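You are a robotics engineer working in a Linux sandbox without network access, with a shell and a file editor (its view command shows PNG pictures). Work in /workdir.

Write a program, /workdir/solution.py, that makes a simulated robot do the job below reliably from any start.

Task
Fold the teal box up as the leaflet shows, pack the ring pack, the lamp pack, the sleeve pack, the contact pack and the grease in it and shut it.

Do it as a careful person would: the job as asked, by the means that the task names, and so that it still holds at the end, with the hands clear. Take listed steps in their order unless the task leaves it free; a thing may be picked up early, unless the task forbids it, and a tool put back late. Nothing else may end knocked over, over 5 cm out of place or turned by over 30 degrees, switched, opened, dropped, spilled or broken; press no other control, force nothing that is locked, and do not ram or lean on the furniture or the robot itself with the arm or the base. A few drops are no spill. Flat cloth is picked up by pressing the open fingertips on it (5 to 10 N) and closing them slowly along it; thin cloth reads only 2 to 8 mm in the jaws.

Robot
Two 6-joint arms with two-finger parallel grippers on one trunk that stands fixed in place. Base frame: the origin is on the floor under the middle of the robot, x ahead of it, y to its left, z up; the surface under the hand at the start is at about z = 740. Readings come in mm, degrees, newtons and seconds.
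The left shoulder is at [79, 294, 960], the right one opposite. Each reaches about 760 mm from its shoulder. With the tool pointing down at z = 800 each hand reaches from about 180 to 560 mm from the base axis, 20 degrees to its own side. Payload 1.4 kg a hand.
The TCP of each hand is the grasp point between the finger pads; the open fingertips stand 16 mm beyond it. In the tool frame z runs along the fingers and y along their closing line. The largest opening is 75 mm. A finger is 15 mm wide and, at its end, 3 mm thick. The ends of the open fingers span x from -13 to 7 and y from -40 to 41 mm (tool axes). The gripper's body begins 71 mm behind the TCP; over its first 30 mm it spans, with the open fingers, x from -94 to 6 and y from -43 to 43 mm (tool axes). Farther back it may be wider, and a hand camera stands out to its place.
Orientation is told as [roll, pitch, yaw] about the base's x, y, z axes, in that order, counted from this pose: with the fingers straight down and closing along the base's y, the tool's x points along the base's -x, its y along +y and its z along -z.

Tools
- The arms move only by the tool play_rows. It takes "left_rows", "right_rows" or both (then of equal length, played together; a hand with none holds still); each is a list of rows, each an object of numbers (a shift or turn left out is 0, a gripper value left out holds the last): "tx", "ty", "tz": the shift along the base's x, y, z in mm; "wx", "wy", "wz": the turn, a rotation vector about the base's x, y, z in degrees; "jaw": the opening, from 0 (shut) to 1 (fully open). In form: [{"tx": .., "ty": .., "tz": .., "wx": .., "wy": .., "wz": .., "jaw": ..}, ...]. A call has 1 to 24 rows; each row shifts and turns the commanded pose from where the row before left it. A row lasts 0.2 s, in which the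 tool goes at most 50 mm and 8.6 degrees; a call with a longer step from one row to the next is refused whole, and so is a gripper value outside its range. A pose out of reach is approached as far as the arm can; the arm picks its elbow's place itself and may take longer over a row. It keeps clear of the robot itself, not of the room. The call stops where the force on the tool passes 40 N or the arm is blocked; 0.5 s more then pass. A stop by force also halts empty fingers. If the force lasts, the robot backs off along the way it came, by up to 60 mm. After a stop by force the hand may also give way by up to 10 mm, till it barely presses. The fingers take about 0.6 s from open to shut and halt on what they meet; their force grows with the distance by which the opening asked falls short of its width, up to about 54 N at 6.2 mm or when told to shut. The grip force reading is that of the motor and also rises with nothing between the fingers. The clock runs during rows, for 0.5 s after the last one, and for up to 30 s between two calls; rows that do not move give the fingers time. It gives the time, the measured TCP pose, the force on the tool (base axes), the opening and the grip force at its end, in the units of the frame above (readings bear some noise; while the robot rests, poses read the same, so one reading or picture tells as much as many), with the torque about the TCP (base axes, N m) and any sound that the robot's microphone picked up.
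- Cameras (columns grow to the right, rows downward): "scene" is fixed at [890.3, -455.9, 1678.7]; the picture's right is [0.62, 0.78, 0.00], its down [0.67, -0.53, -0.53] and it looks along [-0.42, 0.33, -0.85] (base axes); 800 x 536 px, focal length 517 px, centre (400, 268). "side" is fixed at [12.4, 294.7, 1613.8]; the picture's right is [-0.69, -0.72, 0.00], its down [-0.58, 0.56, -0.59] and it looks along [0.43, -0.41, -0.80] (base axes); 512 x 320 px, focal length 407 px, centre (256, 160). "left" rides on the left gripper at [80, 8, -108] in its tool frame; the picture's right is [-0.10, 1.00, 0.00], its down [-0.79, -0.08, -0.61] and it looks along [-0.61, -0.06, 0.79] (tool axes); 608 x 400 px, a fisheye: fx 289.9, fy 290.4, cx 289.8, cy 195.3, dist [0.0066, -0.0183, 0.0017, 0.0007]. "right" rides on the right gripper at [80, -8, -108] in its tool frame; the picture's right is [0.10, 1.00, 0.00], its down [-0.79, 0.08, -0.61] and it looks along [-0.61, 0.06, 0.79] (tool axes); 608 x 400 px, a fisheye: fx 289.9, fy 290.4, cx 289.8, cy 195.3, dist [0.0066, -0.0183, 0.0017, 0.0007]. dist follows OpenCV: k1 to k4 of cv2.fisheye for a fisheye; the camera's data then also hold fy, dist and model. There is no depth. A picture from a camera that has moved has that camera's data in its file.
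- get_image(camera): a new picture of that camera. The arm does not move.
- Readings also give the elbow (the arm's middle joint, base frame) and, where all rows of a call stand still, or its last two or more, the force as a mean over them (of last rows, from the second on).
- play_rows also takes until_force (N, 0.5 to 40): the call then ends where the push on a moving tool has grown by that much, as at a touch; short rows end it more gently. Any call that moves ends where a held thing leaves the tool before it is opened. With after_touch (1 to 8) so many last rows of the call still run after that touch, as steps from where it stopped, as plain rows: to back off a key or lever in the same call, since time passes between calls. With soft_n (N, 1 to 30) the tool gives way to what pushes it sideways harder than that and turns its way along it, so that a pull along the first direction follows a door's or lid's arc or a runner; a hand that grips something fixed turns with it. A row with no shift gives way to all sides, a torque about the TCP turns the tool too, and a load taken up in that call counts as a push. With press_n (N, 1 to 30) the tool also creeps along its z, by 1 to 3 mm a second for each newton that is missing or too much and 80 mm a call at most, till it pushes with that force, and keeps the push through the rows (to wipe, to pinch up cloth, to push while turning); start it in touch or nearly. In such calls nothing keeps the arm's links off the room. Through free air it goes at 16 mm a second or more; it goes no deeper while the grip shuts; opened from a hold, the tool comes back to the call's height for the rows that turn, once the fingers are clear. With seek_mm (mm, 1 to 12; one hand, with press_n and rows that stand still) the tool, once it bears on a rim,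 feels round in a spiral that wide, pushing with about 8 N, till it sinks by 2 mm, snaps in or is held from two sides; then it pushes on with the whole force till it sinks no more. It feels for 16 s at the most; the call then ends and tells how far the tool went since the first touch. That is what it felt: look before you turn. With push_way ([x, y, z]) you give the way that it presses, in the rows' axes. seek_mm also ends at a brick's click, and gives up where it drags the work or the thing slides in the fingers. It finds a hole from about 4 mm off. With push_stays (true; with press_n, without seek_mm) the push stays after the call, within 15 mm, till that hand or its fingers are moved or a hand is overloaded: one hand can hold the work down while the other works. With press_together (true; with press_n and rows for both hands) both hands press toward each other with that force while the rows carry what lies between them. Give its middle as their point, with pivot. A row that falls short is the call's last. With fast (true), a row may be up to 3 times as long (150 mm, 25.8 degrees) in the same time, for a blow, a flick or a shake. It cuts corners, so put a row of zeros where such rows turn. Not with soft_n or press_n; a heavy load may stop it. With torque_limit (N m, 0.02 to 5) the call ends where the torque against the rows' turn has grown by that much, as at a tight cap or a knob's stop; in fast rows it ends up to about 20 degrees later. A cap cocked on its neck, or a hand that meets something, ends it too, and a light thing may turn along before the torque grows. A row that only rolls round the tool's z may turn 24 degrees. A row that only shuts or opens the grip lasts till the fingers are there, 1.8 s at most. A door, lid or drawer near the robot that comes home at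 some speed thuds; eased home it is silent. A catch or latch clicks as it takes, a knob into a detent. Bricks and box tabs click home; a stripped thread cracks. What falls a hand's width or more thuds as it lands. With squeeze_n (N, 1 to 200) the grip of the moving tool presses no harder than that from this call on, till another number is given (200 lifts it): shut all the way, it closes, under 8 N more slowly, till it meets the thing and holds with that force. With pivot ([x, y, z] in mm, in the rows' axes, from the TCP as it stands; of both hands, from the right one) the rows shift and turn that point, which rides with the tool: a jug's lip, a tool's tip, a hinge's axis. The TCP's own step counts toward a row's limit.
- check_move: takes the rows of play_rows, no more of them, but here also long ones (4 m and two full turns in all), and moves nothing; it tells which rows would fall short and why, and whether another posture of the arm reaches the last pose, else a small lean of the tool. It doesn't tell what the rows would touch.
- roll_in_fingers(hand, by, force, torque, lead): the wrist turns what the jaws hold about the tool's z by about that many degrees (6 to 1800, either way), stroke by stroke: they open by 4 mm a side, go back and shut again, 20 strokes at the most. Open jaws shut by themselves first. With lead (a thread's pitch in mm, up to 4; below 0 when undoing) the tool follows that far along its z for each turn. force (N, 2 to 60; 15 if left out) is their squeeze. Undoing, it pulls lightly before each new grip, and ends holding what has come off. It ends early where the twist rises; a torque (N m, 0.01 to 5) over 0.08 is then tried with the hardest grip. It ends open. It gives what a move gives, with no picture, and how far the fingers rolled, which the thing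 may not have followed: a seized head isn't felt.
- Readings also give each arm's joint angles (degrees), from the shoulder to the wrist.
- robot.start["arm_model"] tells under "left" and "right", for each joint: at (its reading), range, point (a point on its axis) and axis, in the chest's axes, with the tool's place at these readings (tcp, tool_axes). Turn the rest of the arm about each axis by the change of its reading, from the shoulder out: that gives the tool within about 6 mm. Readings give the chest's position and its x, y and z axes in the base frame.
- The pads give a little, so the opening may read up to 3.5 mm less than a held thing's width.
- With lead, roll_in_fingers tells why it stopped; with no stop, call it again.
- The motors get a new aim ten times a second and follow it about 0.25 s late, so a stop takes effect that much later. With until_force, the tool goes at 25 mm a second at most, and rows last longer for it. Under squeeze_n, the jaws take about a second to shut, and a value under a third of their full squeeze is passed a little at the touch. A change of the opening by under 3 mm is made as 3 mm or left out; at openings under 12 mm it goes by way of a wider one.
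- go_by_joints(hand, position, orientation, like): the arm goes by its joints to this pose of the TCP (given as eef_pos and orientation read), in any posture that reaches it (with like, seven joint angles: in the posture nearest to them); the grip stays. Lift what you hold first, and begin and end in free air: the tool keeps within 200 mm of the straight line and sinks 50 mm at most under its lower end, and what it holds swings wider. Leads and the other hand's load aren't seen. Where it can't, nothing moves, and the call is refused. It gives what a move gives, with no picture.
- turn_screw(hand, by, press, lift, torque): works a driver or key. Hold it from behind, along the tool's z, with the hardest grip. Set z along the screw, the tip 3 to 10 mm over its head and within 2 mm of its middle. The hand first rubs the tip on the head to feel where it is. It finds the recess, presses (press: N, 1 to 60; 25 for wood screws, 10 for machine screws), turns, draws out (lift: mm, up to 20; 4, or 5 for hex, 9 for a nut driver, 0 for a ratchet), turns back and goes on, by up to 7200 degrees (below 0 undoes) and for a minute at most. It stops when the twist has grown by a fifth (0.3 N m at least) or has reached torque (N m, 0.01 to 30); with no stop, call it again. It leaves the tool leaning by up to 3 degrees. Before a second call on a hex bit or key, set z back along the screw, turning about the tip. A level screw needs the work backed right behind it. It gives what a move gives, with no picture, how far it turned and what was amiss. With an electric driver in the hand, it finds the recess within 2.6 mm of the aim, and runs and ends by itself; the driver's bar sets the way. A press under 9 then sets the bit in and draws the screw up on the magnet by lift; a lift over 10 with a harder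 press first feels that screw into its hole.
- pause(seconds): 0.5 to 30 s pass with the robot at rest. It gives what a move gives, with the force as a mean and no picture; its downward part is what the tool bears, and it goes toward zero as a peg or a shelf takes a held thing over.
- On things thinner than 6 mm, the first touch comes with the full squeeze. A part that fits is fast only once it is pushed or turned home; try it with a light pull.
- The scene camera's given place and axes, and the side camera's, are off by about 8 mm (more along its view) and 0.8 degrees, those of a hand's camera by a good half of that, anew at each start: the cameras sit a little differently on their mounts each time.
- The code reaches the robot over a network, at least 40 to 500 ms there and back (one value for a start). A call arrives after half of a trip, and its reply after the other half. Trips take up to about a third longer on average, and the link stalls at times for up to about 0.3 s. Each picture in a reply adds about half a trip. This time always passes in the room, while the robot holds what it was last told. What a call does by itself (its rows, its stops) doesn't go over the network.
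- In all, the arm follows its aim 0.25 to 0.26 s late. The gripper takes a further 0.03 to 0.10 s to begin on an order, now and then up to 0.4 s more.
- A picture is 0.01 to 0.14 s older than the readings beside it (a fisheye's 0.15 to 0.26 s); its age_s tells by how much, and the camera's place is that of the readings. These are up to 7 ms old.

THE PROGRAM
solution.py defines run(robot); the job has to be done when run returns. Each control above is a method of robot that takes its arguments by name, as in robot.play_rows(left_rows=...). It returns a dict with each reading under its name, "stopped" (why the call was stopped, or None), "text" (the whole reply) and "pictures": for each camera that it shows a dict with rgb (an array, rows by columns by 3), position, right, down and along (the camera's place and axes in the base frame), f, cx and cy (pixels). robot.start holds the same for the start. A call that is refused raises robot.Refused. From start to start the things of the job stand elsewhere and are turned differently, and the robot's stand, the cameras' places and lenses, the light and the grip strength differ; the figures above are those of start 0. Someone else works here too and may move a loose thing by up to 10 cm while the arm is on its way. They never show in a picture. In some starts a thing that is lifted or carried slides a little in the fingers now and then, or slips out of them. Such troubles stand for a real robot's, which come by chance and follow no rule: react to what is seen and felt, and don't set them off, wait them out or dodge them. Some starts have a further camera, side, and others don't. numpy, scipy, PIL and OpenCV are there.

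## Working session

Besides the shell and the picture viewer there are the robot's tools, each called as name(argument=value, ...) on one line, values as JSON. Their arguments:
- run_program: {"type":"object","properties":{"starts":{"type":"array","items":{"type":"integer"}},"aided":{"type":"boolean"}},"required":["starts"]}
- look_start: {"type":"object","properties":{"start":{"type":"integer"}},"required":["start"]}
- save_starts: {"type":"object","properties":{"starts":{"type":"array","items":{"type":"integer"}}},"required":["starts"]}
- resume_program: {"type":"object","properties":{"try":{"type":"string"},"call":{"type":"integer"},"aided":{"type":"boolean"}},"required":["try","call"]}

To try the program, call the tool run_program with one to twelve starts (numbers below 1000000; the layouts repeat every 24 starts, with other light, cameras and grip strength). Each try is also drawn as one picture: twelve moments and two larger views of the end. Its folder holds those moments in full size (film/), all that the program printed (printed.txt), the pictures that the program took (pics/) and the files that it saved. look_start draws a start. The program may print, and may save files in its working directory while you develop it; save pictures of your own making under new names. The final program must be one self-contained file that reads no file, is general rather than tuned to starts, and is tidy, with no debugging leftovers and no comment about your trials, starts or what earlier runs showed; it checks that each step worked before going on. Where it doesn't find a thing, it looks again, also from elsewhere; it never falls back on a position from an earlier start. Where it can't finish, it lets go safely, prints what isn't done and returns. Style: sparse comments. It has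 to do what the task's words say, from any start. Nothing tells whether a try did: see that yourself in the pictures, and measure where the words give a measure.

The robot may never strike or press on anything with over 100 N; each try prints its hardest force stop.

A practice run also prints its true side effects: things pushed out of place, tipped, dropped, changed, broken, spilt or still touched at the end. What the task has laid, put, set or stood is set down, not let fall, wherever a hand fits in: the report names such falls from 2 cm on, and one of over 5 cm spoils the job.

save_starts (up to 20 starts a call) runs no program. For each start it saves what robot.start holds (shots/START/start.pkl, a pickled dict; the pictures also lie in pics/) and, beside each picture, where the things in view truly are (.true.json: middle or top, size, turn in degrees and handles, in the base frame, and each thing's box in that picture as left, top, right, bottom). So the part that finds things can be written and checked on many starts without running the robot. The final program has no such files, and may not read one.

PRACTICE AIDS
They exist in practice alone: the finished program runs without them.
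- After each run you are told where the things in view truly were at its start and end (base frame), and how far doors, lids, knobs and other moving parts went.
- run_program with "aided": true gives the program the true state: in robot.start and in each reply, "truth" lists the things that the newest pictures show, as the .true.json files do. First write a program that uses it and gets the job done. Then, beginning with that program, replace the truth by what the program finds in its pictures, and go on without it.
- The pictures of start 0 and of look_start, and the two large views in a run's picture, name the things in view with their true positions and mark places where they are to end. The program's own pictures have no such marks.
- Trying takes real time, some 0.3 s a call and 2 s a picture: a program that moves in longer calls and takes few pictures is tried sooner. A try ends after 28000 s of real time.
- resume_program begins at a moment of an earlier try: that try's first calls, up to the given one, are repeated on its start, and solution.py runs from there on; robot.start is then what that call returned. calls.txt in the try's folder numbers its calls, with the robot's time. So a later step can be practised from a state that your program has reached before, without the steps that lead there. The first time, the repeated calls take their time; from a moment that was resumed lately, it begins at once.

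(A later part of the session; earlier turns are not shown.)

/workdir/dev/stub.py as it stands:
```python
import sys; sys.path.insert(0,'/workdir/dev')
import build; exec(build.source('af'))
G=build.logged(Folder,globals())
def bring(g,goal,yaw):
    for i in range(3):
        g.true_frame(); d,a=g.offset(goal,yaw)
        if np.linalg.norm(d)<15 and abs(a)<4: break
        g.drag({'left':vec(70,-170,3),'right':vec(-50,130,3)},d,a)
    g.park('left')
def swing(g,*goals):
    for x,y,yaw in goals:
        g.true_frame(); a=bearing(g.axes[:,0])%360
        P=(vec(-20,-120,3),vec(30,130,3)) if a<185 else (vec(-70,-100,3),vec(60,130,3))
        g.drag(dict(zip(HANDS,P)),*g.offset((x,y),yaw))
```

```bash
cd /workdir; cat dev/e3.py
```

```text
def attitude(roll,nose):
    T=turn(Y,roll)@turn(X,nose); O=vec(103*np.sign(roll),-88,0); return T,O-T@O
def put(att,w):
    T,t=attitude(*att); return Way(t+T@w.point,T@w.R,w.jaw,w.force,w.at)
FL={'near':(vec(97.1,240,1.5),0),'far':(vec(-97.1,240,1.5),180),'flap':(vec(0,303,1.5),90)}
def face(name,a,body,jaw=None,back=0,r=22,pitch=0,sag=0):
    O,out=FL[name]; u=heading(out)*np.cos(np.radians(a))+Z*np.sin(np.radians(a))
    return Way(O+u*(r+back)-Z*sag,astride(out,body,a-90,pitch),jaw,at=TIP)
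def grip_front(x=-30,pitch=-15): return Way(vec(x,-83.3,26),astride(270,-90,0,pitch),at=TIP)
def take_front(g,w):
    g.fly(left=[Way(w.point-w.R[:,2]*75,w.R,44,at=TIP)]); g.go(left=[w],step=20); g.go(left=[Way(jaw=0)]*5,squeeze_n=200)
def slide(g,w,goal,yaw):
    d,a=g.offset(goal,yaw)
    g.go(left=[Way(turn(Z,a*k)@w.point+d*k,turn(Z,a*k)@w.R) for k in np.linspace(0,1,6)[1:]]+[Way(),Way(jaw=40),Way(),Way()],step=25)
    if g.quiet: g.put(*goal,yaw)
    g.true_frame()
def bend(g,grip,name,att,first,last,body,end=None,sag=10):
    end=end or att; mix=lambda k:tuple(np.array(att)*(1-k)+np.array(end)*k)
    O,out=FL[name]; w=put(att,face(name,0,body,sag=sag,r=30)); R=put(att,face(name,first,body)).R
    g.go(left=[put((att[0]*k,att[1]*k),grip) for k in (.25,.5,.75,1)],step=20)
    g.fly(right=[Way(w.point-R[:,2]*70,R,64,at=TIP)])
    g.go(right=[Way(w.point-R[:,2]*30),Way(w.point)],step=20)
    g.go(right=[Way(jaw=0)]*2+[put(att,face(name,first,body,sag=sag))]*4,squeeze_n=200)
    ks=np.linspace(0,1,int((last-first)/7)+1)[1:]
    g.go(right=[put(mix(k),face(name,first+(last-first)*k,body,sag=sag*(1-k))) for k in ks],left=[put(mix(k),grip) for k in ks])
    rest=.56*last; ks=np.linspace(0,1,int((last-rest)/7)+2)[1:]
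    g.go(right=[put(end,face(name,last+(rest-last)*k,body)) for k in ks]+[Way(jaw=30)]*3+[put(end,face(name,rest,body,30,60))])
    g.go(left=[put((end[0]*k,end[1]*k),grip) for k in (.6,.3,0)],step=20)
def lay(g,name,R,start=60,r=30,press=9):
    O,out=FL[name]; e=heading(out); W=[]
    for a in list(range(start,166,15))+[174]:
        c,s=np.cos(np.radians(a)),np.sin(np.radians(a)); u=e*c+Z*s; n=Z*c-e*s
        W.append(Way(O+u*r-n*(1.5+3.5*s),force=n*np.interp(a,(start,110,174),(1,3.5,5))))
    p=O+e*50+Z*20
    g.fly(right=[Way(p+Z*60,R,0,at=TIP)])
    g.go(right=[Way(p)]+W,step=15)
    g.go(right=[Way(force=-Z*press)]*20)
    g.go(right=[Way(),Way(O+Z*33-e*15),Way(O+Z*45+e*20),Way(O+Z*90+e*20)],step=20)
def carry(g,w,goal,yaw):
    d,a=g.offset(goal,yaw); n=int(np.linalg.norm(d)/25+abs(a)/5)+2
    g.go(left=[Way(turn(Z,a*k)@w.point+d*k+Z*3,turn(Z,a*k)@w.R) for k in np.linspace(0,1,n)[1:]],step=25)
    g.origin=vec(*goal,TABLE); g.axes=turn(Z,yaw); g.go(left=[w])
def bend(g,grip,name,att,end,pitch,first=38,last=130,body=90,sag=8):
    mix=lambda k:tuple(np.array(att)*(1-k)+np.array(end)*k); F=lambda a,**k:face(name,a,body,pitch=pitch,**k)
    w=put(att,F(0,sag=sag,r=30)); R=put(att,F(first)).R
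    g.go(left=[put((att[0]*k,att[1]*k),grip) for k in (.25,.5,.75,1)],step=20)
    g.fly(right=[Way(w.point-R[:,2]*60,R,64,at=TIP)])
    g.go(right=[Way(w.point-R[:,2]*30),Way(w.point)],step=20)
    g.go(right=[Way(jaw=0)]*2+[put(att,F(first,sag=sag))]*4,squeeze_n=200)
    ks=np.linspace(0,1,int((last-first)/7)+1)[1:]
    g.go(right=[put(mix(k),F(first+(last-first)*k,sag=sag*(1-k))) for k in ks],left=[put(mix(k),grip) for k in ks])
    rest=.56*last; ks=np.linspace(0,1,int((last-rest)/7)+2)[1:]
    g.go(right=[put(end,F(last+(rest-last)*k)) for k in ks]+[Way(jaw=30)]*3+[put(end,F(rest,jaw=30,back=45))])
    g.go(right=[Way(g.tip('right')+Z*40)])
    g.go(left=[put((end[0]*k,end[1]*k),grip) for k in (.6,.3,0)],step=20)
def lay(g,name,start=60,r=30,press=9,dwell=20):
    O,out=FL[name]; O=O-Y*10*(name!='flap'); e=heading(out); W=[]
    for a in list(range(start,166,15))+[174]:
        c,s=np.cos(np.radians(a)),np.sin(np.radians(a)); u=e*c+Z*s; n=Z*c-e*s
        W.append(Way(O+u*r-n*(1.5+3.5*s),force=n*np.interp(a,(start,110,174),(0,3.5,5))))
    p=O+e*45+Z*24
    _,*best=max((min(12,*(g.ease('right',Way(q,astride(out,b,ro,pi),at=TIP)) for q in (p,p+Z*60,W[-1].point)))-.1*abs(ro+10)-.1*abs(pi),b,ro,pi) for b in (90,-90) for ro in range(-30,31,10) for pi in range(-30,31,10))
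    print('lay',_,best); R=astride(out,*best)
    g.fly(right=[Way(p+Z*60,R,0,at=TIP)])
    g.go(right=[Way(p)]+W,step=15)
    g.go(right=[Way(force=-Z*press)]*dwell)
    g.go(right=[Way(),Way(O+Z*33-e*15),Way(O+Z*45+e*20),Way(O+Z*90+e*20)],step=20)
def shove(g,h,p,way,force,extra=0,tol=3,most=30):
    for k in range(4):
        g.go(**{h:[Way(p+way*extra,force=force)]},step=12)
        short=(p-g.tip(h))@way
        if short<tol: break
        extra=min(extra+short*1.1,most)
    return extra
def lay(g,name,press=9,dwell=20):
    O,out=FL[name]; O=O-Y*5*(name!='flap'); e=heading(out)
    p=O+e*45+Z*30
    _,*best=max((min(12,*(g.ease('right',Way(q,astride(out,b,ro,pi),at=TIP)) for q in (p,p+Z*60,O-e*50)))-.1*abs(ro+10)-.1*abs(pi),b,ro,pi) for b in (90,-90) for ro in range(-30,31,10) for pi in range(-30,31,10))
    print('lay',_,best); R=astride(out,*best)
    g.fly(right=[Way(p+Z*55,R,0,at=TIP)])
    g.go(right=[Way(p),Way(O+e*15+Z*30)],step=15)
    x=shove(g,'right',O-e*15+Z*30,-e,-e*2.5-Z*1)
    x=shove(g,'right',O-e*28+Z*21,-e,-e*3-Z*3,x)
    g.go(right=[Way(O-e*(29+x*k)+Z*z,force=-e*f-Z*5) for z,k,f in ((15,.8,2.2),(10,.6,1.4),(6,.4,.7))],step=6)
    g.go(right=[Way(force=-Z*press)]*dwell)
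    g.go(right=[Way(O+Z*25-e*20),Way(O+Z*38+e*10),Way(O+Z*50+e*35),Way(O+Z*85+e*35)],step=20)
def lidway(B,L,s,x,roll,pitch=0,off=7,force=None):
    u=lambda a:vec(0,np.cos(np.radians(a)),np.sin(np.radians(a))); n=u(B+L-90)
    return Way(vec(x,86.4,1.5)+52.8*u(B)+s*u(B+L)+n*off,astride(0,90,roll,0)@turn(Y,pitch),force=force,at=TIP)
def raise_back(g):
    w=grip_front(25,-12); take_front(g,w)
    g.go(left=[put((0,k),w) for k in (3,6,10)],step=15)
    R=astride(0,90,-55,0)
    g.fly(right=[Way(vec(150,225,70),R,0,at=TIP)])
    g.go(right=[Way(vec(130,225,25)),Way(vec(60,225,15))],step=20)
    g.go(left=[w],right=[Way(vec(60,220,35))],step=10)
    g.go(right=[lidway(B,L,85,60,-55) for B,L in ((25,3),(40,5),(55,8),(70,12),(82,16))],step=20)
    g.go(right=[lidway(90,25,85,60,-55,force=-Y*1.5),Way(force=-Y*1.5)],step=20)
    g.go(right=[lidway(B,L,85,60,-55,off=20) for B,L in ((75,10),(55,5),(40,0))],step=20)
def shut(g):
    R=astride(270,-90,-40,-15)
    g.go(left=[Way(jaw=40)]*3+[Way(g.tip('left')+Z*70)])
    g.fly(left=[Way(vec(10,-125,70),R,0,at=TIP)]); g.go(left=[Way(vec(10,-105,35)),Way(vec(10,-92,30))],step=15)
    g.go(right=[lidway(B,L,s,x,ro) for B,L,s,x,ro in ((50,5,100,60,-55),(65,10,105,60,-55),(78,18,110,60,-55),(85,30,115,50,-48),(87,42,120,40,-40))],step=20)
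    g.go(right=[lidway(B,L,s,x,ro,off=4) for B,L,s,x,ro in ((88,54,120,30,-32),(88,66,120,20,-25))],step=15)
    g.go(right=[lidway(88,78,120,20,-25,off=3)],step=10)
    g.go(right=[lidway(90,86,120,20,-25,off=2)],step=10)
    g.go(right=[lidway(90,90,120,20,-25,off=1.5,force=-Z*6)],step=10)
    g.go(right=[lidway(90,90,120,20,-25,off=1.5,force=-Z*12-Y*4)],left=[Way(force=Y*4)],step=10)
    g.go(right=[Way(force=-Z*20-Y*4)]*4,step=10)
    g.go(right=[Way(),Way(g.tip('right')+Z*100)],left=[Way(),Way(g.tip('left')-Y*40)],step=15)
    g.call('pause',seconds=3)
def back_ear(g,s,first=0,r=38,z=16):
    O=vec(s*101.5,83,z); W=[]
    for a in list(range(first,166,15))+[174]:
        c,n=np.cos(np.radians(a)),np.sin(np.radians(a)); u=vec(-s*n,c,0); m=vec(s*c,n,0)
        W.append(Way(O+u*r+m*5,force=-m*np.interp(a,(130,174),(1.5,3))))
    p=W[0].point+turn(Z,s*first)@vec(s*22,0,0); R=slant(g,'right',[p,W[-1].point],270,32)
    g.fly(right=[Way(p+Z*75,R,0,at=TIP)])
    g.go(right=[Way(p+Z*10),Way(p)]+W+[Way(force=W[-1].force)]*4,step=20)
    q=O+vec(-s*40,-38,0)
    g.go(right=[Way(q),Way(q+vec(-s*35,5,0)),Way(q+vec(-s*35,5,80))],step=25)
def lidframe(B,L):
    return vec(0,86.4,1.5)+turn(X,B)@Y*52.8,turn(X,B+L)
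def wing_grip(s,B,L,phi,jaw=None,back=0):
    O,T=lidframe(B,L); S=turn(Y,-s*10); R=T@S@turn(X,-phi)@tool(270)
    return Way(O+T@(vec(s*97.1,72,0)+S@Z*24)-R[:,2]*back,R,jaw,at=TIP)
def raise_back(g,s=-1,p0=40,p1=62):
    g.fly(right=[wing_grip(s,0,0,p0,40,65)]); g.go(right=[wing_grip(s,0,0,p0)],step=20)
    g.go(right=[Way(jaw=0)]*6,squeeze_n=20)
    W=lambda B,L,**k:wing_grip(s,B,L,np.interp(B+L,(20,105),(p0,p1)),**k)
    g.go(right=[W(B,B/7) for B in range(7,92,7)]+[Way()]*8,step=20)
    g.go(right=[W(B,B/7) for B in range(84,48,-7)]+[Way(jaw=30)]*3+[W(49,7,back=65)],squeeze_n=200)
def lidway(B,L,tilt,s=125,x=0,off=5,force=None):
    O,T=lidframe(B,L); return Way(O+T@vec(x,s,-off),astride(90,90,-tilt,0),force=force,at=TIP)
def shut(g):
    R=astride(270,-90,-40,-10)
    g.fly(left=[Way(vec(10,-125,80),R,0,at=TIP)]); g.go(left=[Way(vec(10,-105,35)),Way(vec(10,-93,30))],step=15)
    w=lidway(45,5,50,off=22); g.fly(right=[Way(w.point+vec(0,50,70),w.R,0,at=TIP)])
    g.go(right=[w]+[lidway(*a) for a in ((55,8,48),(65,12,45),(78,18,42),(85,30,38),(87,42,34))],step=20)
    g.go(right=[lidway(*a,off=3) for a in ((88,54,30),(88,66,26))],step=15)
    g.go(right=[lidway(88,78,24,off=3)],step=10)
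    g.go(right=[lidway(90,86,22,off=2)],step=10)
    g.go(right=[lidway(90,90,22,off=1.5,force=-Z*6)],step=10)
    g.go(right=[lidway(90,90,22,off=1.5,force=-Z*12-Y*4)],left=[Way(force=Y*4)],step=10)
    g.go(right=[Way(force=-Z*20-Y*4)]*4,step=10)
    g.go(right=[Way(),Way(g.tip('right')+Z*100)],left=[Way(),Way(g.tip('left')-Y*40)],step=15)
    g.call('pause',seconds=3)
def lidway(B,L,tilt,s=120,x=20,off=5,force=None):
    O,T=lidframe(B,L); return Way(O+T@vec(x,s,-off),astride(30,90,-tilt,0),force=force,at=TIP)
def raise_back(g,w):
    g.go(left=[put((0,k),w) for k in (4,8,12)],step=15)
    R=astride(30,90,-52,0); p=vec(62,220,14); u=heading(210)
    g.fly(right=[Way(p-u*65+Z*120,R,0,at=TIP)])
    g.go(right=[Way(p-u*65+Z*12),Way(p)],step=20)
    g.go(left=[put((0,k),w) for k in (8,4,0)],right=[Way(p+Z*25)],step=10)
    g.go(right=[lidway(B,B/7,52,75,55) for B in (25,40,55,70,82)],step=20)
    g.go(right=[lidway(90,20,52,75,55,force=-Y*1.5),Way(force=-Y*1.5)],step=20)
    g.go(right=[lidway(B,L,52,100,55,off=22) for B,L in ((75,10),(55,5),(42,0))]+[Way(vec(90,270,150))],step=20)
def shut(g):
    R=astride(270,-90,-40,-10)
    g.fly(left=[Way(vec(10,-125,80),R,0,at=TIP)]); g.go(left=[Way(vec(10,-105,35)),Way(vec(10,-93,30))],step=15)
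    w=lidway(42,3,48,x=50,off=18); g.fly(right=[Way(w.point+vec(70,50,40),w.R,0,at=TIP)])
    g.go(right=[w]+[lidway(B,L,t,x=x) for B,L,t,x in ((55,8,48,50),(65,12,45,45),(78,18,42,40),(85,30,38,30),(87,42,34,20))],step=20)
    g.go(right=[lidway(*a,off=3) for a in ((88,54,30),(88,66,26))],step=15)
    g.go(right=[lidway(88,78,24,off=3)],step=10)
    g.go(right=[lidway(90,86,22,off=2)],step=10)
    g.go(right=[lidway(90,90,22,off=1.5,force=-Z*6)],step=10)
    g.go(right=[lidway(90,90,22,off=1.5,force=-Z*12-Y*4)],left=[Way(force=Y*4)],step=10)
    g.go(right=[Way(force=-Z*20-Y*4)]*4,step=10)
    g.go(right=[Way(),Way(g.tip('right')+Z*100)],left=[Way(),Way(g.tip('left')-Y*40)],step=15)
    g.call('pause',seconds=3)
def shut(g,w):
    R=astride(30,90,-52,0); p=vec(62,230,25); u=heading(210)
    g.fly(right=[Way(p-u*65+Z*120,R,0,at=TIP)])
    g.go(right=[Way(p-u*65+Z*5),Way(p)],step=20)
    g.go(right=[lidway(B,B/7,52,100,55) for B in (28,42,56,70,82)]+[lidway(88,24,46,110,45)],step=20)
    R=astride(270,-90,-40,-10)
    g.go(left=[Way(jaw=40)]*3+[Way(w.point+Z*50),Way(w.point+vec(0,-60,50),jaw=0),Way(vec(10,-105,35),R),Way(vec(10,-93,30))],step=30); g.true_frame()
    g.go(right=[lidway(*a,off=3) for a in ((88,42,36),(88,54,30),(88,66,26))],step=15)
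    g.go(right=[lidway(88,78,24,off=3)],step=10)
    g.go(right=[lidway(90,86,22,off=2)],step=10)
    g.go(right=[lidway(90,90,22,off=1.5,force=-Z*6)],step=10)
    g.go(right=[lidway(90,90,22,off=1.5,force=-Z*12-Y*4)],left=[Way(force=Y*4)],step=10)
    g.go(right=[Way(force=-Z*20-Y*4)]*4,step=10)
    g.go(right=[Way(),Way(g.tip('right')+Z*100)],left=[Way(),Way(g.tip('left')-Y*40)],step=15)
    g.call('pause',seconds=3)
```

```bash
cd /workdir; cat dev/e4.py; cat solution.py
```

```text
ITEMS={'ring pack':(66,48,20),'lamp pack':(66,40,22),'sleeve pack':(60,36,20),'contact pack':(64,32,18),'grease':(49,49,21)}
SLOTS={'ring pack':(-59,-20,0),'lamp pack':(4,-28,0),'sleeve pack':(62,40,0),'contact pack':(62,-34,0),'grease':(2,42,0)}
def grasp(p,out,pitch,up=0,jaw=None):
    R=astride(out,90,0,pitch); return Way(p+Z*up-R[:,2]*min(up,25)*0,R,jaw,at=TIP)
def clear_of_walls(w):
    edges=[w.R@vec(x,0,-1) for x in (0,-.6)]
    P=[w.point+w.R[:,0]*s*8+e*(58-w.point[2])/e[2] for e,s in zip(edges,(1,-1))]
    C=[w.point+w.R@vec(x,0,-106) for x in range(60,103,7)]
    return all(abs(p[0])<92 and -73<p[1]<72 for p in P) and all(c[2]>60 or c[1]<-98 for c in C)
def pack(g,name):
    t=g.T[name]; p=g.local(vec(*t['centre']))*[1,1,0]+Z*7; yaw=t['yaw']-bearing(g.axes[:,0]); width=ITEMS[name][1]
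    x,y,o=SLOTS[name]; q=vec(x,y,10); best=(-99,); rnd=name=='grease'
    for h in HANDS:
        for pitch in range(-14,36,7):
            def opt(p,outs,ok=lambda w:True):
                return max([(min(10,*(g.ease(h,grasp(p,a,pitch,up)) for up in (0,85))),a) for a in outs if ok(grasp(p,a,pitch))]+[(-99,0)])
            a=opt(p,range(0,360,30) if rnd else (yaw+90,yaw-90)); b=opt(q,(o,o+180),clear_of_walls)
            best=max(best,(min(a[0],b[0])-.05*abs(pitch),h,pitch,a[1],b[1]))
    print(name,best); _,h,pitch,a,b=best
    g.fly(**{h:[grasp(p,a,pitch,85,width+20)]})
    g.go(**{h:[grasp(p,a,pitch,30)]},step=25); g.trim(h)
    g.go(**{h:[grasp(p,a,pitch,15),grasp(p,a,pitch)]},step=12)
    g.go(**{h:[Way(jaw=0)]*6},squeeze_n=12); q[2]=g.tip(h)[2]+1; g.arms[h].lag*=0
    g.go(**{h:[grasp(p,a,pitch,80)]},step=20)
    g.fly(**{h:[grasp(q,b,pitch,80)]})
    g.go(**{h:[grasp(q,b,pitch,35)]},step=20); g.trim(h)
    g.go(**{h:[grasp(q,b,pitch,15),grasp(q,b,pitch,0),Way()]},step=10)
    g.go(**{h:[Way(jaw=width+9)]*3+[grasp(q,b,pitch,30),grasp(q,b,pitch,90)]},step=20); g.arms[h].lag*=0
    if h=='right': g.park(h)
    t=g.T[name]; print(name,g.local(vec(*t['centre'])),wrap(t['yaw']-bearing(g.axes[:,0])),t['tilt'])
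def lidway(B,L,tilt,s=120,x=20,off=5,force=None):
    O,T=lidframe(B,L); return Way(O+T@vec(x,s,-off),astride(15,90,-tilt,0),force=force,at=TIP)
def shut(g):
    R=astride(270,-90,-45,0)
    g.fly(left=[Way(vec(-10,-125,80),R,0,at=TIP)]); g.go(left=[Way(vec(-10,-105,35)),Way(vec(-10,-93,30))],step=15)
    R=astride(15,90,-52,0); p=vec(62,230,25); u=heading(195)
    g.fly(right=[Way(p-u*65+Z*120,R,0,at=TIP)])
    g.go(right=[Way(p-u*65+Z*5),Way(p)],step=20)
    g.go(right=[lidway(B,B/7,52,100,55) for B in (28,42,56,70,82)]+[lidway(88,24,46,110,45)],step=20)
    g.go(right=[lidway(*a,off=3) for a in ((88,42,38),(88,54,34),(88,66,30))],step=15)
    g.go(right=[lidway(88,78,28,off=3)],step=10)
    g.go(right=[lidway(90,86,26,off=2)],step=10)
    g.go(right=[lidway(90,90,26,off=1.5,force=-Z*6)],step=10)
    g.go(right=[lidway(90,90,26,off=1.5,force=-Z*12-Y*4)],left=[Way(force=Y*4)],step=10)
    g.go(right=[Way(force=-Z*20-Y*4)]*4,step=10)
    g.go(right=[Way(),Way(g.tip('right')+Z*100)],left=[Way(),Way(g.tip('left')-Y*40)],step=15)
    g.call('pause',seconds=3)
def shut(g):
    R=tool(90,44,90); p=vec(10,-95,24)
    g.fly(left=[Way(p+vec(0,-35,70),R,75,at=TIP)]); g.go(left=[Way(p-Y*20),Way(p+Y*3)],step=15)
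    R=astride(15,90,-52,0); p=vec(62,230,25); u=heading(195)
    g.fly(right=[Way(p-u*65+Z*120,R,0,at=TIP)])
    g.go(right=[Way(p-u*65+Z*5),Way(p)],step=20)
    g.go(right=[lidway(B,B/7,52,100,55) for B in (28,42,56,70)],step=20)
    g.go(right=[lidway(82,12,52,100,50),lidway(88,24,46,110,40)],left=[Way(force=Y*1.5)],step=20); g.true_frame()
    g.go(right=[lidway(*a,off=3) for a in ((88,42,38),(88,54,34),(88,66,30))],step=15); g.true_frame()
    g.go(right=[lidway(88,78,28,off=3)],step=10)
    g.go(right=[lidway(90,86,26,off=2)],step=10)
    g.go(right=[lidway(90,90,26,off=1.5,force=-Z*4)],step=10)
    g.go(right=[lidway(90,90,26,off=1.5,force=-Z*9-Y*3)],left=[Way(force=Y*3)],step=10)
    g.go(right=[Way(force=-Z*16-Y*3)]*4,step=10)
    g.go(right=[Way(),Way(g.tip('right')+Z*10)],left=[Way()],step=15)
    g.go(right=[Way(g.tip('right')+Z*40)],step=15)
    g.go(right=[Way(g.tip('right')+Z*60)],step=15)
    g.call('pause',seconds=3)
def lay(g,name,press=9,dwell=12):
    O,out=FL[name]; O=O-Y*5*(name!='flap'); e=heading(out)
    p=O+e*45+Z*30
    _,*best=max((min(12,*(g.ease('right',Way(q,astride(out,b,ro,pi),at=TIP)) for q in (p,p+Z*60,O-e*50)))-.1*abs(ro+10)-.1*abs(pi),b,ro,pi) for b in (90,-90) for ro in range(-30,31,10) for pi in range(-30,31,10))
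    print('lay',_,best); R=astride(out,*best)
    g.fly(right=[Way(p+Z*55,R,0,at=TIP)])
    g.go(right=[Way(p),Way(O+e*15+Z*30)],step=15)
    x=shove(g,'right',O-e*15+Z*30,-e,-e*2.5-Z*1)
    x=shove(g,'right',O-e*28+Z*21,-e,-e*3-Z*3,x)
    if name!='flap':
        g.go(right=[Way(O-e*(29+x*k)+Z*z,force=-e*f-Z*5) for z,k,f in ((15,.8,2.2),(10,.6,1.4),(6,.4,.7))],step=6)
        g.go(right=[Way(force=-Z*press)]*dwell)
    g.go(right=[Way(O+Z*25-e*20),Way(O+Z*38+e*10),Way(O+Z*50+e*35),Way(O+Z*85+e*35)],step=20)
def raise_back(g,w):
    g.go(left=[put((0,k),w) for k in (4,8,12,16,19)],step=15)
    R=astride(15,90,-52,0); p=vec(62,220,16); u=heading(195)
    g.fly(right=[Way(p-u*65+Z*120,R,0,at=TIP)])
    g.go(right=[Way(p-u*65+Z*12),Way(p)],step=20)
    g.go(left=[put((0,k),w) for k in (14,8,4,0)]+[Way(force=-Z*6)],right=[Way(p+Z*25)],step=10); g.true_frame()
    g.go(right=[lidway(B,B/7,52,75,55) for B in (25,40,55,70,82)],step=20)
    g.go(right=[lidway(90,20,52,75,55,force=-Y*1.5)]+[Way(force=-Y*1.5)]*20,step=20)
    g.go(right=[lidway(B,L,52,100,55,off=22) for B,L in ((75,10),(55,5),(42,0))]+[Way(vec(90,270,150))],left=[Way()],step=20)
def shut(g):
    R=tool(90,53,90); p=vec(15,-83,56); A=vec(6,0,16)
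    g.fly(left=[Way(p+Z*45,R,65,at=A)]); g.go(left=[Way(p+Z*22)],step=12); g.trim('left')
    g.go(left=landing(p)+[Way(p,force=-Z*9)],step=12)
    R=astride(15,90,-52,0); p=vec(62,230,25); u=heading(195)
    g.fly(right=[Way(p-u*65+Z*120,R,0,at=TIP)])
    g.go(right=[Way(p-u*65+Z*5),Way(p)],step=20)
    g.go(right=[lidway(B,B/7,52,100,55) for B in (28,42,56,70)],step=20)
    g.go(right=[lidway(82,12,52,100,50),lidway(88,24,46,100,40)],step=20); g.true_frame()
    g.go(right=[lidway(88,L,t,100,off=3) for L,t in ((42,38),(54,34))],step=15); g.true_frame()
    for L in (62,70,76,81): g.go(right=[lidway(88,L,30,100,off=2,force=-Z*(L-54)/15)],step=8)
    g.go(left=[Way(),Way(g.tip('left',A)+vec(0,-20,6)),Way(g.tip('left',A)+vec(0,-60,30))],step=12)
    g.go(right=[lidway(90,90,26,100,off=1.5,force=-Z*4)],step=10)
    g.go(right=[Way(force=-Z*12)]*24,step=10)
    g.go(right=[Way(),Way(g.tip('right')+Z*10)],step=15)
    g.go(right=[Way(g.tip('right')+Z*100)],step=15)
    for k in (3,10,30): g.call('pause',seconds=k)
def shut(g):
    R=tool(90,52,90); p=vec(10,-90,30); A=vec(-8,0,16); R2=tool(90,40,90)
    g.fly(left=[Way(p+vec(0,-35,70),R,70,at=A)]); g.go(left=[Way(p+vec(0,-20,12)),Way(p+vec(0,2,12))],step=15)
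    R=astride(15,90,-52,0); p=vec(62,230,25); u=heading(195)
    g.fly(right=[Way(p-u*65+Z*120,R,0,at=TIP)])
    g.go(right=[Way(p-u*65+Z*5),Way(p)],step=20)
    g.go(right=[lidway(B,B/7,52,100,55) for B in (28,42,56,70)],step=20)
    g.go(right=[lidway(82,12,52,100,50),lidway(88,24,46,100,35)],left=[Way(force=Y*1.5)],step=20); g.true_frame()
    g.go(right=[lidway(88,42,38,90,10,off=3)],step=15)
    g.go(left=[Way(vec(10,-130,50)),Way(vec(10,-125,76),R2)],step=20); g.true_frame()
    g.go(right=[lidway(88,L,t,s,10,off=2,force=-Z*f) for L,t,s,f in ((54,34,80,.5),(67,30,70,1))],step=10); g.true_frame()
    g.go(left=[Way(vec(10,-90,75))],step=10)
    g.go(left=[Way(vec(10,-71,74),force=Y*1.7)],right=[Way(force=-Z*1.6-Y*.7)],step=8)
    for L in (73,79): g.go(right=[lidway(88,L,28,70,10,off=2,force=-Z*2-Y*.7)],step=6)
    g.go(left=[Way(vec(10,-100,80)),Way(vec(10,-140,100))],step=15); g.true_frame()
    g.go(right=[lidway(90,90,26,75,10,off=1.5,force=-Z*4)],step=8)
    g.go(right=[Way(force=-Z*12)]*24,step=10)
    g.go(right=[Way(),Way(g.tip('right')+Z*10)],step=15)
    g.go(right=[Way(g.tip('right')+Z*100)],step=15)
    for k in (3,10): g.call('pause',seconds=k)
def lidway(B,L,tilt,s=120,x=20,off=5,force=None):
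    O,T=lidframe(B,L); return Way(O+T@vec(x,s,-off),astride(np.interp(L,(12,54),(15,55)),90,-tilt,0),force=force,at=TIP)
SLOTS={'ring pack':(-38,44,0),'grease':(38,46,0),'sleeve pack':(-56,-27,0),'contact pack':(57,-26,0),'lamp pack':(1,-25,0)}
def pack(g,name):
    def where():
        t=g.T[name]; return g.local(vec(*t['centre']))*[1,1,0]+Z*7,t['yaw']-bearing(g.axes[:,0])
    g.true_frame(); p,yaw=where(); width=ITEMS[name][1]
    x,y,o=SLOTS[name]; q=vec(x,y,10); best=(-99,); rnd=name=='grease'; h='left'
    for pitch in range(-14,36,7):
        def opt(p,outs,pitch,ok=lambda w:True):
            return max([(min(10,*(g.ease(h,grasp(p,a,pitch,up)) for up in (0,100))),a) for a in outs if ok(grasp(p,a,pitch))]+[(-99,0)])
        a=opt(p,range(0,360,30) if rnd else (yaw+90,yaw-90),pitch); b=opt(q,(o,o+180),min(pitch,21),clear_of_walls)
        best=max(best,(min(a[0],b[0])-.05*abs(pitch)-.3*max(0,pitch-21),h,pitch,a[1],b[1]))
    print(name,best); _,h,pitch,a,b=best
    g.fly(**{h:[grasp(p,a,pitch,100,width+22)]})
    p,yaw2=where(); a+=0 if rnd else wrap(yaw2-yaw)
    g.go(**{h:[grasp(p,a,pitch,70),grasp(p,a,pitch,35)]},step=25); g.trim(h)
    g.go(**{h:[grasp(p,a,pitch,15),grasp(p,a,pitch)]},step=12)
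    g.go(**{h:[Way(jaw=0)]*6},squeeze_n=20); q[2]=g.tip(h)[2]+1; g.arms[h].lag*=0
    g.go(**{h:[grasp(p,a,pitch,100)]},step=25)
    if g.read['left_opening']<width-8 and not g.quiet: return pack(g,name)
    g.fly(**{h:[grasp(q,b,min(pitch,21),100)]})
    g.go(**{h:[grasp(q,b,min(pitch,21),55)]},step=20); g.trim(h)
    g.go(**{h:[grasp(q,b,min(pitch,21),15),grasp(q,b,min(pitch,21),0),Way()]},step=12)
    g.go(**{h:[Way(jaw=width+8)]*3+[grasp(q,b,min(pitch,21),30),grasp(q,b,min(pitch,21),110)]},step=20,squeeze_n=200); g.arms[h].lag*=0
    t=g.T[name]; print(name,g.local(vec(*t['centre'])),wrap(t['yaw']-bearing(g.axes[:,0])),t['tilt'])
def shut(g):
    R=tool(90,52,90); p=vec(10,-90,30); A=vec(-8,0,16); R2=tool(90,40,90)
    g.fly(left=[Way(p+vec(0,-35,90),R,70,at=A)]); g.go(left=[Way(p+vec(0,-20,16)),Way(p+vec(0,2,16))],step=15)
    R=astride(15,90,-52,0); p=vec(62,230,25); u=heading(195)
    g.fly(right=[Way(p-u*65+Z*120,R,0,at=TIP)])
    g.go(right=[Way(p-u*65+Z*5),Way(p)],step=20)
    g.go(right=[lidway(B,B/7,52,s,x) for B,s,x in ((28,100,55),(42,105,55),(56,115,45),(70,125,35))],step=20)
    g.go(right=[lidway(82,12,50,130,25),lidway(88,24,46,130,15)],left=[Way(force=Y*1)],step=20); g.true_frame()
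    g.go(right=[lidway(88,L,t,s,10,off=3) for L,t,s in ((36,42,125),(48,38,115))],step=15)
    g.go(left=[Way(vec(10,-130,50)),Way(vec(10,-125,76),R2)],step=20); g.true_frame()
    g.go(right=[lidway(88,L,t,s,10,off=2,force=-Z*f) for L,t,s,f in ((58,34,100,.5),(67,30,75,1))],step=10); g.true_frame()
    g.go(left=[Way(vec(10,-90,75))],step=10)
    g.go(left=[Way(vec(10,-71,74),force=Y*1.7)],right=[Way(force=-Z*1.6-Y*.7)],step=8)
    for L in (73,79): g.go(right=[lidway(88,L,28,75,10,off=2,force=-Z*2-Y*.7)],step=6)
    g.go(left=[Way(vec(10,-100,80)),Way(vec(10,-140,100))],step=15); g.true_frame()
    g.go(right=[lidway(90,90,26,75,10,off=1.5,force=-Z*4)],step=8)
    g.go(right=[Way(force=-Z*12)]*24,step=10)
    g.go(right=[Way(),Way(g.tip('right')+Z*10)],step=15)
    g.go(right=[Way(g.tip('right')+Z*100)],step=15)
    for k in (3,10): g.call('pause',seconds=k)
def urge(g,h,way,u,extra=0,tol=2,most=40):
    for k in range(5):
        g.go(**{h:[Way(way.point+u*extra,way.R,way.jaw,way.force,way.at)]},step=8)
        short=(way.point-g.tip(h,way.at))@u
        if short<tol: break
        extra=min(extra+short*1.1,most)
    return extra
def shut(g):
    R=tool(90,52,90); p=vec(10,-90,30); A=vec(-6,0,16); R2=tool(90,40,90)
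    g.fly(left=[Way(p+vec(0,-35,90),R,70,at=A)]); g.go(left=[Way(p+vec(0,-20,16)),Way(p+vec(0,2,16))],step=15)
    R=astride(15,90,-52,0); p=vec(62,230,25); u=heading(195)
    g.fly(right=[Way(p-u*65+Z*120,R,0,at=TIP)])
    g.go(right=[Way(p-u*65+Z*5),Way(p)],step=20)
    g.go(right=[lidway(B,B/7,52,s,x) for B,s,x in ((28,100,55),(42,105,55),(56,115,45),(70,125,35))],step=20)
    g.go(right=[lidway(82,12,50,130,25),lidway(88,24,46,130,15)],left=[Way(force=Y*1)],step=20); g.true_frame()
    g.go(right=[lidway(88,L,t,s,12,off=3) for L,t,s in ((36,42,125),(48,38,115))],step=15)
    g.go(left=[Way(vec(10,-130,50)),Way(vec(10,-125,76),R2)],step=20); g.true_frame()
    g.go(right=[lidway(90,58,36,105,12,off=2,force=-Z)],step=10)
    x=urge(g,'right',lidway(90,66,34,95,12,off=2,force=-Z*1.5),-Z); g.true_frame()
    g.go(left=[Way(vec(10,-90,77))],step=10)
    urge(g,'left',Way(vec(10,-68,77),force=Y*2,at=A),Y)
    x=urge(g,'right',lidway(90,79,32,95,12,off=2,force=-Z*2.5),-Z,x)
    g.go(left=[Way(vec(10,-100,80)),Way(vec(10,-140,100))],step=15); g.true_frame()
    g.go(right=[lidway(90,90,30,95,12,off=1.5,force=-Z*7)],step=8)
    g.go(right=[Way(force=-Z*12)]*24,step=10)
    g.go(right=[Way(),Way(g.tip('right')+Z*10)],step=15)
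    g.go(right=[Way(g.tip('right')+Z*100)],step=15)
    for k in (3,10): g.call('pause',seconds=k)
exec(open('/workdir/dev/stub.py').read()); exec(open('/workdir/dev/e1.py').read()); exec(open('/workdir/dev/e2.py').read()); exec(open('/workdir/dev/e3.py').read()); exec(open('/workdir/dev/e4.py').read())
def run(robot):
    g=G(robot); g.restore('059_start80',183); g.ang=dict(R=90,L=90,RBe=80,LBe=80,RFe=90,LFe=90,F=90,T=90,I=90)
    try:
        if g.quiet: g.put(446,-58,206); g.park('right'); g.T=__import__('util').truth(8)
        g.true_frame()
        for n in list(SLOTS)[2:]: pack(g,n)
        g.true_frame(); shut(g)
    except Trouble as e: print(e)
    finally: g.save()
```

```bash
cd /workdir; cat dev/flat.py dev/calib.py dev/util.py dev/pl.py dev/ev.py dev/top2.py dev/mont.py; ls runs | tail -30; nproc; free -g
```

```text
from util import *; from kin import *
from scipy.optimize import least_squares
from scipy import ndimage as ni
half=[(0,-198.5),(39,-198.5),(41,-201.5),(72,-201.5),(74,-198.5),(96,-198.5),(98.5,-146.5),(98.5,-140),(102,-140),(102,-84),(105,-84),(105,-143.5),(143,-143.5),(153.5,-123),(153.5,-84),(155,-84),(155,84),(153.5,84),(153.5,123),(143,143.5),(105,143.5),(105,84),(102,84),(102,140),(98,140),(98,146),(110,151),(122,162),(133,178),(143,198),(143,281),(98,297),(98,304),(92,304),(81,350),(0,350)]
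OUT=np.array(half[1:-1]+[(-x,y) for x,y in half[-2:0:-1]],float)
def sdf(poly=OUT):
    S=4; m=np.zeros((900*S,700*S),np.uint8); cv2.fillPoly(m,[np.round((poly+[350,370])*S*16).astype(np.int32)],1,shift=4)
    d=(cv2.distanceTransform(1-m,cv2.DIST_L2,0)-cv2.distanceTransform(m,cv2.DIST_L2,0)).astype(float)/S; d=cv2.GaussianBlur(d,(0,0),1.5)
    return lambda P: ni.map_coordinates(d,[(P[:,1]+370)*S,(P[:,0]+350)*S],order=1,mode='nearest')
D=sdf()
def rays(p,uv):
    x=(uv[:,0]-p['cx'])/p['f']; y=(uv[:,1]-p['cy'])/p.get('fy',p['f'])
    if p.get('model')=='fisheye':
        d=np.hypot(x,y)+1e-9; t=d.copy(); k=p['dist']
        for _ in range(6): t2=t*t; t=d/(1+t2*(k[0]+t2*(k[1]+t2*(k[2]+t2*k[3]))))
        return np.stack([np.sin(t)*x/d,np.sin(t)*y/d,np.cos(t)],1)
    v=np.stack([x,y,np.ones_like(x)],1); return v/np.linalg.norm(v,axis=1)[:,None]
def edgepts(p):
    f=cv2.GaussianBlur(p['rgb'].astype(np.float32),(0,0),0.8); s=f.mean(-1)
    t=((f[...,1]+f[...,2])/2-f[...,0])/(s+12)
    hue=(f[...,1]-f[...,2])/(s+12)
    m=((t>0.25)&(np.abs(hue)<0.3)&(s>25)).astype(np.uint8)
    n,l,st,_=cv2.connectedComponentsWithStats(m); m=np.isin(l,[i for i in range(1,n) if st[i,4]>0.15*st[1:,4].max()]).astype(np.uint8)
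    pts=np.concatenate([c[:,0] for c in cv2.findContours(m,cv2.RETR_LIST,cv2.CHAIN_APPROX_NONE)[0]]).astype(float)
    g=cv2.GaussianBlur(m.astype(np.float32),(0,0),1.5); gy,gx=np.gradient(g)
    S=lambda a,P: ni.map_coordinates(a,[P[...,1],P[...,0]],order=1,mode='nearest')
    nrm=-np.stack([S(gx,pts),S(gy,pts)],1); nrm/=np.linalg.norm(nrm,axis=1)[:,None]+1e-9
    ks=np.arange(-4,4.1,0.5); prof=S(f[...,0],pts[:,None]+nrm[:,None]*ks[:,None])
    ok=(prof[:,-1]>prof[:,0]+25)&(prof[:,-1]>75)&(S(t,pts+4*nrm)<0.1)
    w=np.clip((prof-prof[:,:1])/(prof[:,-1:]-prof[:,:1]+1e-6),0,1); off=4-np.trapezoid(w,ks,axis=1)
    return (pts+nrm*off[:,None])[ok]
def fit(p,c,B,z=741.5):
    uv=edgepts(p); v=rays(p,uv)@np.array([p['right'],p['down'],p['along']])
    def res(x,sc=1):
        d=v@rv(x[3:]).T; o=p['position']+x[:3]; k=(z-o[2])/d[:,2]; P=(o+d*k[:,None]-c)@B
        return np.r_[D(P)/np.abs(k)*p['f'],x[:3]/15,x[3:]/4]
    x=np.zeros(6)
    for fs in (10,3,1): x=least_squares(res,x,loss='cauchy',f_scale=fs).x
    q=dict(p); q['position']=p['position']+x[:3]
    for k in('right','down','along'): q[k]=rv(x[3:])@p[k]
    return q,x,np.median(np.abs(res(x))),len(uv)
def rect(p,c,B,S=2,z=742):
    GX,GY=np.meshgrid(np.arange(-180,180,1/S),np.arange(-220,370,1/S))
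    X=np.stack([GX,GY,np.zeros_like(GX)],-1)@B.T+[c[0],c[1],z]; uv=proj(p,X).astype(np.float32)
    im=cv2.remap(p['rgb'],uv[...,0],uv[...,1],cv2.INTER_CUBIC)
    for a,b in zip(OUT,np.roll(OUT,1,0)):
        for t in np.arange(0,1,4/np.linalg.norm(a-b)): cv2.circle(im,tuple(np.round((a+(b-a)*t+[180,220])*S).astype(int)),0,(255,0,0),-1)
    return im
if __name__=='__main__':
    np.set_printoptions(precision=1,suppress=True,linewidth=200)
    ims=[]
    for st in (8,7):
        b=truth(st)['teal box']; c=np.array(b['centre'],float); B=Rz(b['yaw'])
        for n in ('000','002','005'):
            p=loadpic(f'/workdir/runs/004_start{st}/pics/{n}_right.png'); q,x,e,N=fit(p,c,B)
            tip=np.array([80,8,-124.])
            print(st,n,x,round(e,2),N,'tip err',x[:3]+(rv(x[3:])-np.eye(3))@tip)
            if n in('002','005') and st==7 or (st==8 and n=='005'): ims.append(rect(q,c,B))
    cv2.imwrite('/workdir/view/a.png',np.hstack(ims)[:,:,::-1])
    for st in range(24):
        b=truth(st)['teal box']; c=np.array(b['centre'],float); B=Rz(b['yaw']); s=start(st)
        p=s['pictures']['right']; q,x,e,N=fit(p,c,B); q2,x2,e2,N2=fit(s['pictures']['scene'],c,B)
        print(st,x,round(e,2),N,'tip err',x[:3]+(rv(x[3:])-np.eye(3))@tip,'| scene',x2,round(e2,2),N2)
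from flat import *
CR=lambda p: np.array([p['right'],p['down'],p['along']]).T
SOFT=np.array([0,.07,.08,.4,.45,0])
SG=np.array([.4,.7,.7,3.5,1.2,2.5, 3,3,3, 4,3,4,.35,.35,.35])
def sag(k,q):
    p,R,P,A=k.fk(q,True); com=[(P[1]+P[2])/2,(P[2]+P[3])/2,P[4],p+R@[-44,0,-110]]; m=[1.2,1.0,.5,1.0]; first=[1,2,3,5]
    return SOFT*np.array([sum(A[j]@np.cross(cm-P[j],[0,0,-9.81e-3*mm]) for cm,mm,f in zip(com,m,first) if f>=j) for j in range(6)])
class Cal:
    def __init__(s,k,q0): s.k=k; s.q0=np.array([0,20,90,70,90,0.]); s.x=np.zeros(15); s.views=[]
    def shift(s,x): return x[6:9]+s.k.fk(s.q0)[0]-s.k.fk(s.q0+np.r_[0,0,0,x[3:6]])[0]
    def true(s,q,x=None,g=None,sh=None):
        x=s.x if x is None else x
        p,R=s.k.fk(q+x[:6]+(sag(s.k,q) if g is None else g)); return p+(s.shift(x) if sh is None else sh),R
    def joints(s,p,R,q):
        qq,e=s.k.ik(p-s.shift(s.x),R,q+s.x[:6]); qq=qq-s.x[:6]; return qq-sag(s.k,qq),e
    def add(s,pic,pose,q,c,B):
        q,_=s.k.ik(*pose,q)
        s.views.append(dict(q=q,g=sag(s.k,q),pm=pose[1].T@(pic['position']-pose[0]),Rm=pose[1].T@CR(pic),v=rays(pic,edgepts(pic)[::3]),c=c,B=B))
    def cam(s,d,x,sh=None):
        p,R=s.true(d['q'],x,d['g'],sh); return p+R@(d['pm']+x[9:12]),R@rv(x[12:])@d['Rm']
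    def solve(s):
        def res(x,fs):
            r=[]; sh=s.shift(x)
            for d in s.views:
                o,R=s.cam(d,x,sh); u=d['v']@R.T; k=(741.5-o[2])/np.minimum(u[:,2],-0.05); r.append(D((o+u*k[:,None]-d['c'])@d['B'])/np.abs(k)*290)
            r=np.concatenate(r); s.err=np.median(np.abs(r))
            return np.r_[.25*np.sign(r)*fs*np.sqrt(np.log1p((r/fs)**2)),x/SG]
        for fs in (12,3,1): s.x=least_squares(res,s.x,args=(fs,),x_scale=SG,max_nfev=12).x
if __name__=='__main__':
    np.set_printoptions(precision=1,suppress=True,linewidth=200)
    K={h:Kin(m) for h,m in start(0)['arm_model'].items()}
    for (st,h),Ds in pickle.load(open('cal.pkl','rb')).items():
        log,pics=pickle.load(open(f'/workdir/runs/005_start{st}/log.pkl','rb')); pics=[p for p in pics if p['cam']==h]
        C=Cal(K[h],np.array(log[0][h+'_joint angles'])[IDX])
        for p,d in zip(pics,Ds): C.add(p,p['pose'][h],p['q'][h],d['c'],d['B'])
        V=C.views
        for n in (3,14):
            C.views=V[:n]; C.solve(); E=[]
            for v,d in zip(V,Ds):
                o,R=C.cam(v,C.x); E.append(o+R@[0,-17,147]-d['true']['position']-CR(d['true'])@[0,-17,147])
            print(st,h,n,C.x,round(C.err,2),np.sqrt(np.mean(np.square(E),0)))
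import os,json,pickle,numpy as np,cv2
def truth(i):
    T={}
    for f in os.listdir(f'/workdir/shots/{i}/pics'):
        if f.endswith('true.json'):
            for t in json.load(open(f'/workdir/shots/{i}/pics/'+f))['things']: T[t['name']]=t
    return T
def start(i): return pickle.load(open(f'/workdir/shots/{i}/start.pkl','rb'))
def loadpic(path):
    p=json.load(open(path[:-4]+'.json'))
    for k in ('position','right','down','along','dist'):
        if k in p: p[k]=np.array(p[k])
    p['rgb']=cv2.imread(path)[:,:,::-1].copy()
    return p
def proj(p,X):
    R=np.array([p['right'],p['down'],p['along']]); c=(X-p['position'])@R.T
    if p.get('model')=='fisheye':
        r=np.hypot(c[...,0],c[...,1])+1e-9; t=np.arctan2(r,c[...,2]); k=p['dist']; t2=t*t
        d=t*(1+t2*(k[0]+t2*(k[1]+t2*(k[2]+t2*k[3]))))
        return np.stack([p['cx']+p['f']*d*c[...,0]/r,p['cy']+p['fy']*d*c[...,1]/r],-1)
    return np.stack([p['cx']+p['f']*c[...,0]/c[...,2],p['cy']+p.get('fy',p['f'])*c[...,1]/c[...,2]],-1)
def Rz(a):
    a=np.radians(a); return np.array([[np.cos(a),-np.sin(a),0],[np.sin(a),np.cos(a),0],[0,0,1]])
import build,geom,pickle,itertools,sys,warnings,re; warnings.simplefilter('ignore')
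src=build.source('af').replace("room = min((510 - span)","self.why = ((510 - span)").replace("        return vec(self.sign * bearing(out)","        room = min(self.why)\n        return vec(self.sign * bearing(out)")
exec(src); [exec(open(f).read(),globals()) for f in ('e1.py','e2.py','e3.py')]; np.set_printoptions(precision=0,suppress=True,linewidth=200)
from scipy.spatial import cKDTree
G=geom.checked(Folder,False); g=G()
for h,x in pickle.load(open('cache/cal80.pkl','rb')).items(): g.arms[h].errors=x
WHY='span j4 j5 j6 j3 cam plate wrist J4 wall'.split()
def why(h,w):
    a=g.arms[h]; e=g.ease(h,w); a.ik(*a.fk(a.command(g.world(w.point),g.axes@w.R,w.at,None if w.force is None else g.axes@w.force))); return f"{e:.0f}{WHY[int(np.argmin(a.why))]}"
def cloud(h,w,jaw=10):
    a=g.arms[h]; R=g.axes@w.R; return geom.hand(a,a.ik(g.world(w.point)-R@w.at,R)[0],jaw)
def gap(l,r): return cKDTree(cloud('left',l)).query(cloud('right',r),distance_upper_bound=150)[0].min()
import sys,glob,re
for f in sorted(glob.glob(f'/workdir/runs/{sys.argv[1]}_*/out.txt')):
    print('==',f.split('/')[-2]); o=[]
    for l in open(f):
        l=l.rstrip()
        if l.startswith('#'):
            a=l.split(); t=l.split('|')[-1].split()
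            ch=' '.join(x for x in t[1:] if '=' in x and abs(int(x.split('=')[1]))>7)
            if a[1]!='go' and a[1]!='pic': o.append(f'\n{a[0]}{a[1]}@{t[0]}')
            if "['" in l or 'N ' in l or 'block' in l: o.append(l[:150])
            if ch: o.append(f'{a[0]}:{ch}')
        elif not l.startswith('slant'): o.append(l)
    print(' '.join(o))
from util import *; import sys
ims=[]; S=0.3
for st in map(int,sys.argv[2:]):
    s=start(st)
    GX,GY=np.meshgrid(np.arange(1050,100,-1/S),np.arange(450,-850,-1/S),indexing='ij')
    X=np.stack([GX,GY,np.full_like(GX,741)],-1); p=s['pictures']['scene']; uv=proj(p,X).astype(np.float32)
    im=cv2.remap(p['rgb'],uv[...,0],uv[...,1],cv2.INTER_LINEAR)
    px=lambda x,y:(int((450-y)*S),int((1050-x)*S))
    for x in range(200,1100,100):
        for y in range(-800,500,100): cv2.circle(im,px(x,y),2 if y in(0,-600) else 1,(255,0,0) if x!=400 else (0,0,255),-1)
    cv2.putText(im,str(st),(5,20),0,.7,(255,255,0),2); ims.append(im)
n=int(sys.argv[1]); cv2.imwrite('/workdir/view/a.png',np.vstack([np.hstack(ims[i:i+n]) for i in range(0,len(ims),n)])[:,:,::-1])
import sys,glob,os
from PIL import Image,ImageDraw
# usage: mont.py out cols width files...
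out,cols,w=sys.argv[1],int(sys.argv[2]),int(sys.argv[3]); fs=sys.argv[4:]
h=int(w*0.665); rows=(len(fs)+cols-1)//cols
M=Image.new('RGB',(cols*w,rows*h))
for k,f in enumerate(fs):
    crop=None
    if '@' in f: f,c=f.split('@'); crop=tuple(map(int,c.split(',')))
    im=Image.open(f).convert('RGB')
    if crop: im=im.crop(crop)
    s=min(w/im.width,h/im.height); im=im.resize((int(im.width*s),int(im.height*s)),Image.LANCZOS)
    ImageDraw.Draw(im).text((3,3),f.split('/')[-3]+' '+os.path.basename(f)[:-4] if f.count('/')>1 else f,fill='yellow',stroke_width=1,stroke_fill='black')
    M.paste(im,((k%cols)*w,(k//cols)*h))
M.save('/workdir/view/'+out+'.png')
040_start8
040_start80
041_start80
042_start80
043_start80
044_start80
045_start104
045_start56
045_start8
045_start80
046_start80
047_start80
048_start80
049_start80
050_start80
051_start80
052_start80
053_start80
054_start80
055_start80
056_start80
057_start80
058_start80
059_start80
060_start80
061_start80
062_start80
063_start80
064_start80
065_start80
2
               total        used        free      shared  buff/cache   available
Mem:               3           0           3           0           0           3
Swap:              0           0           0
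```

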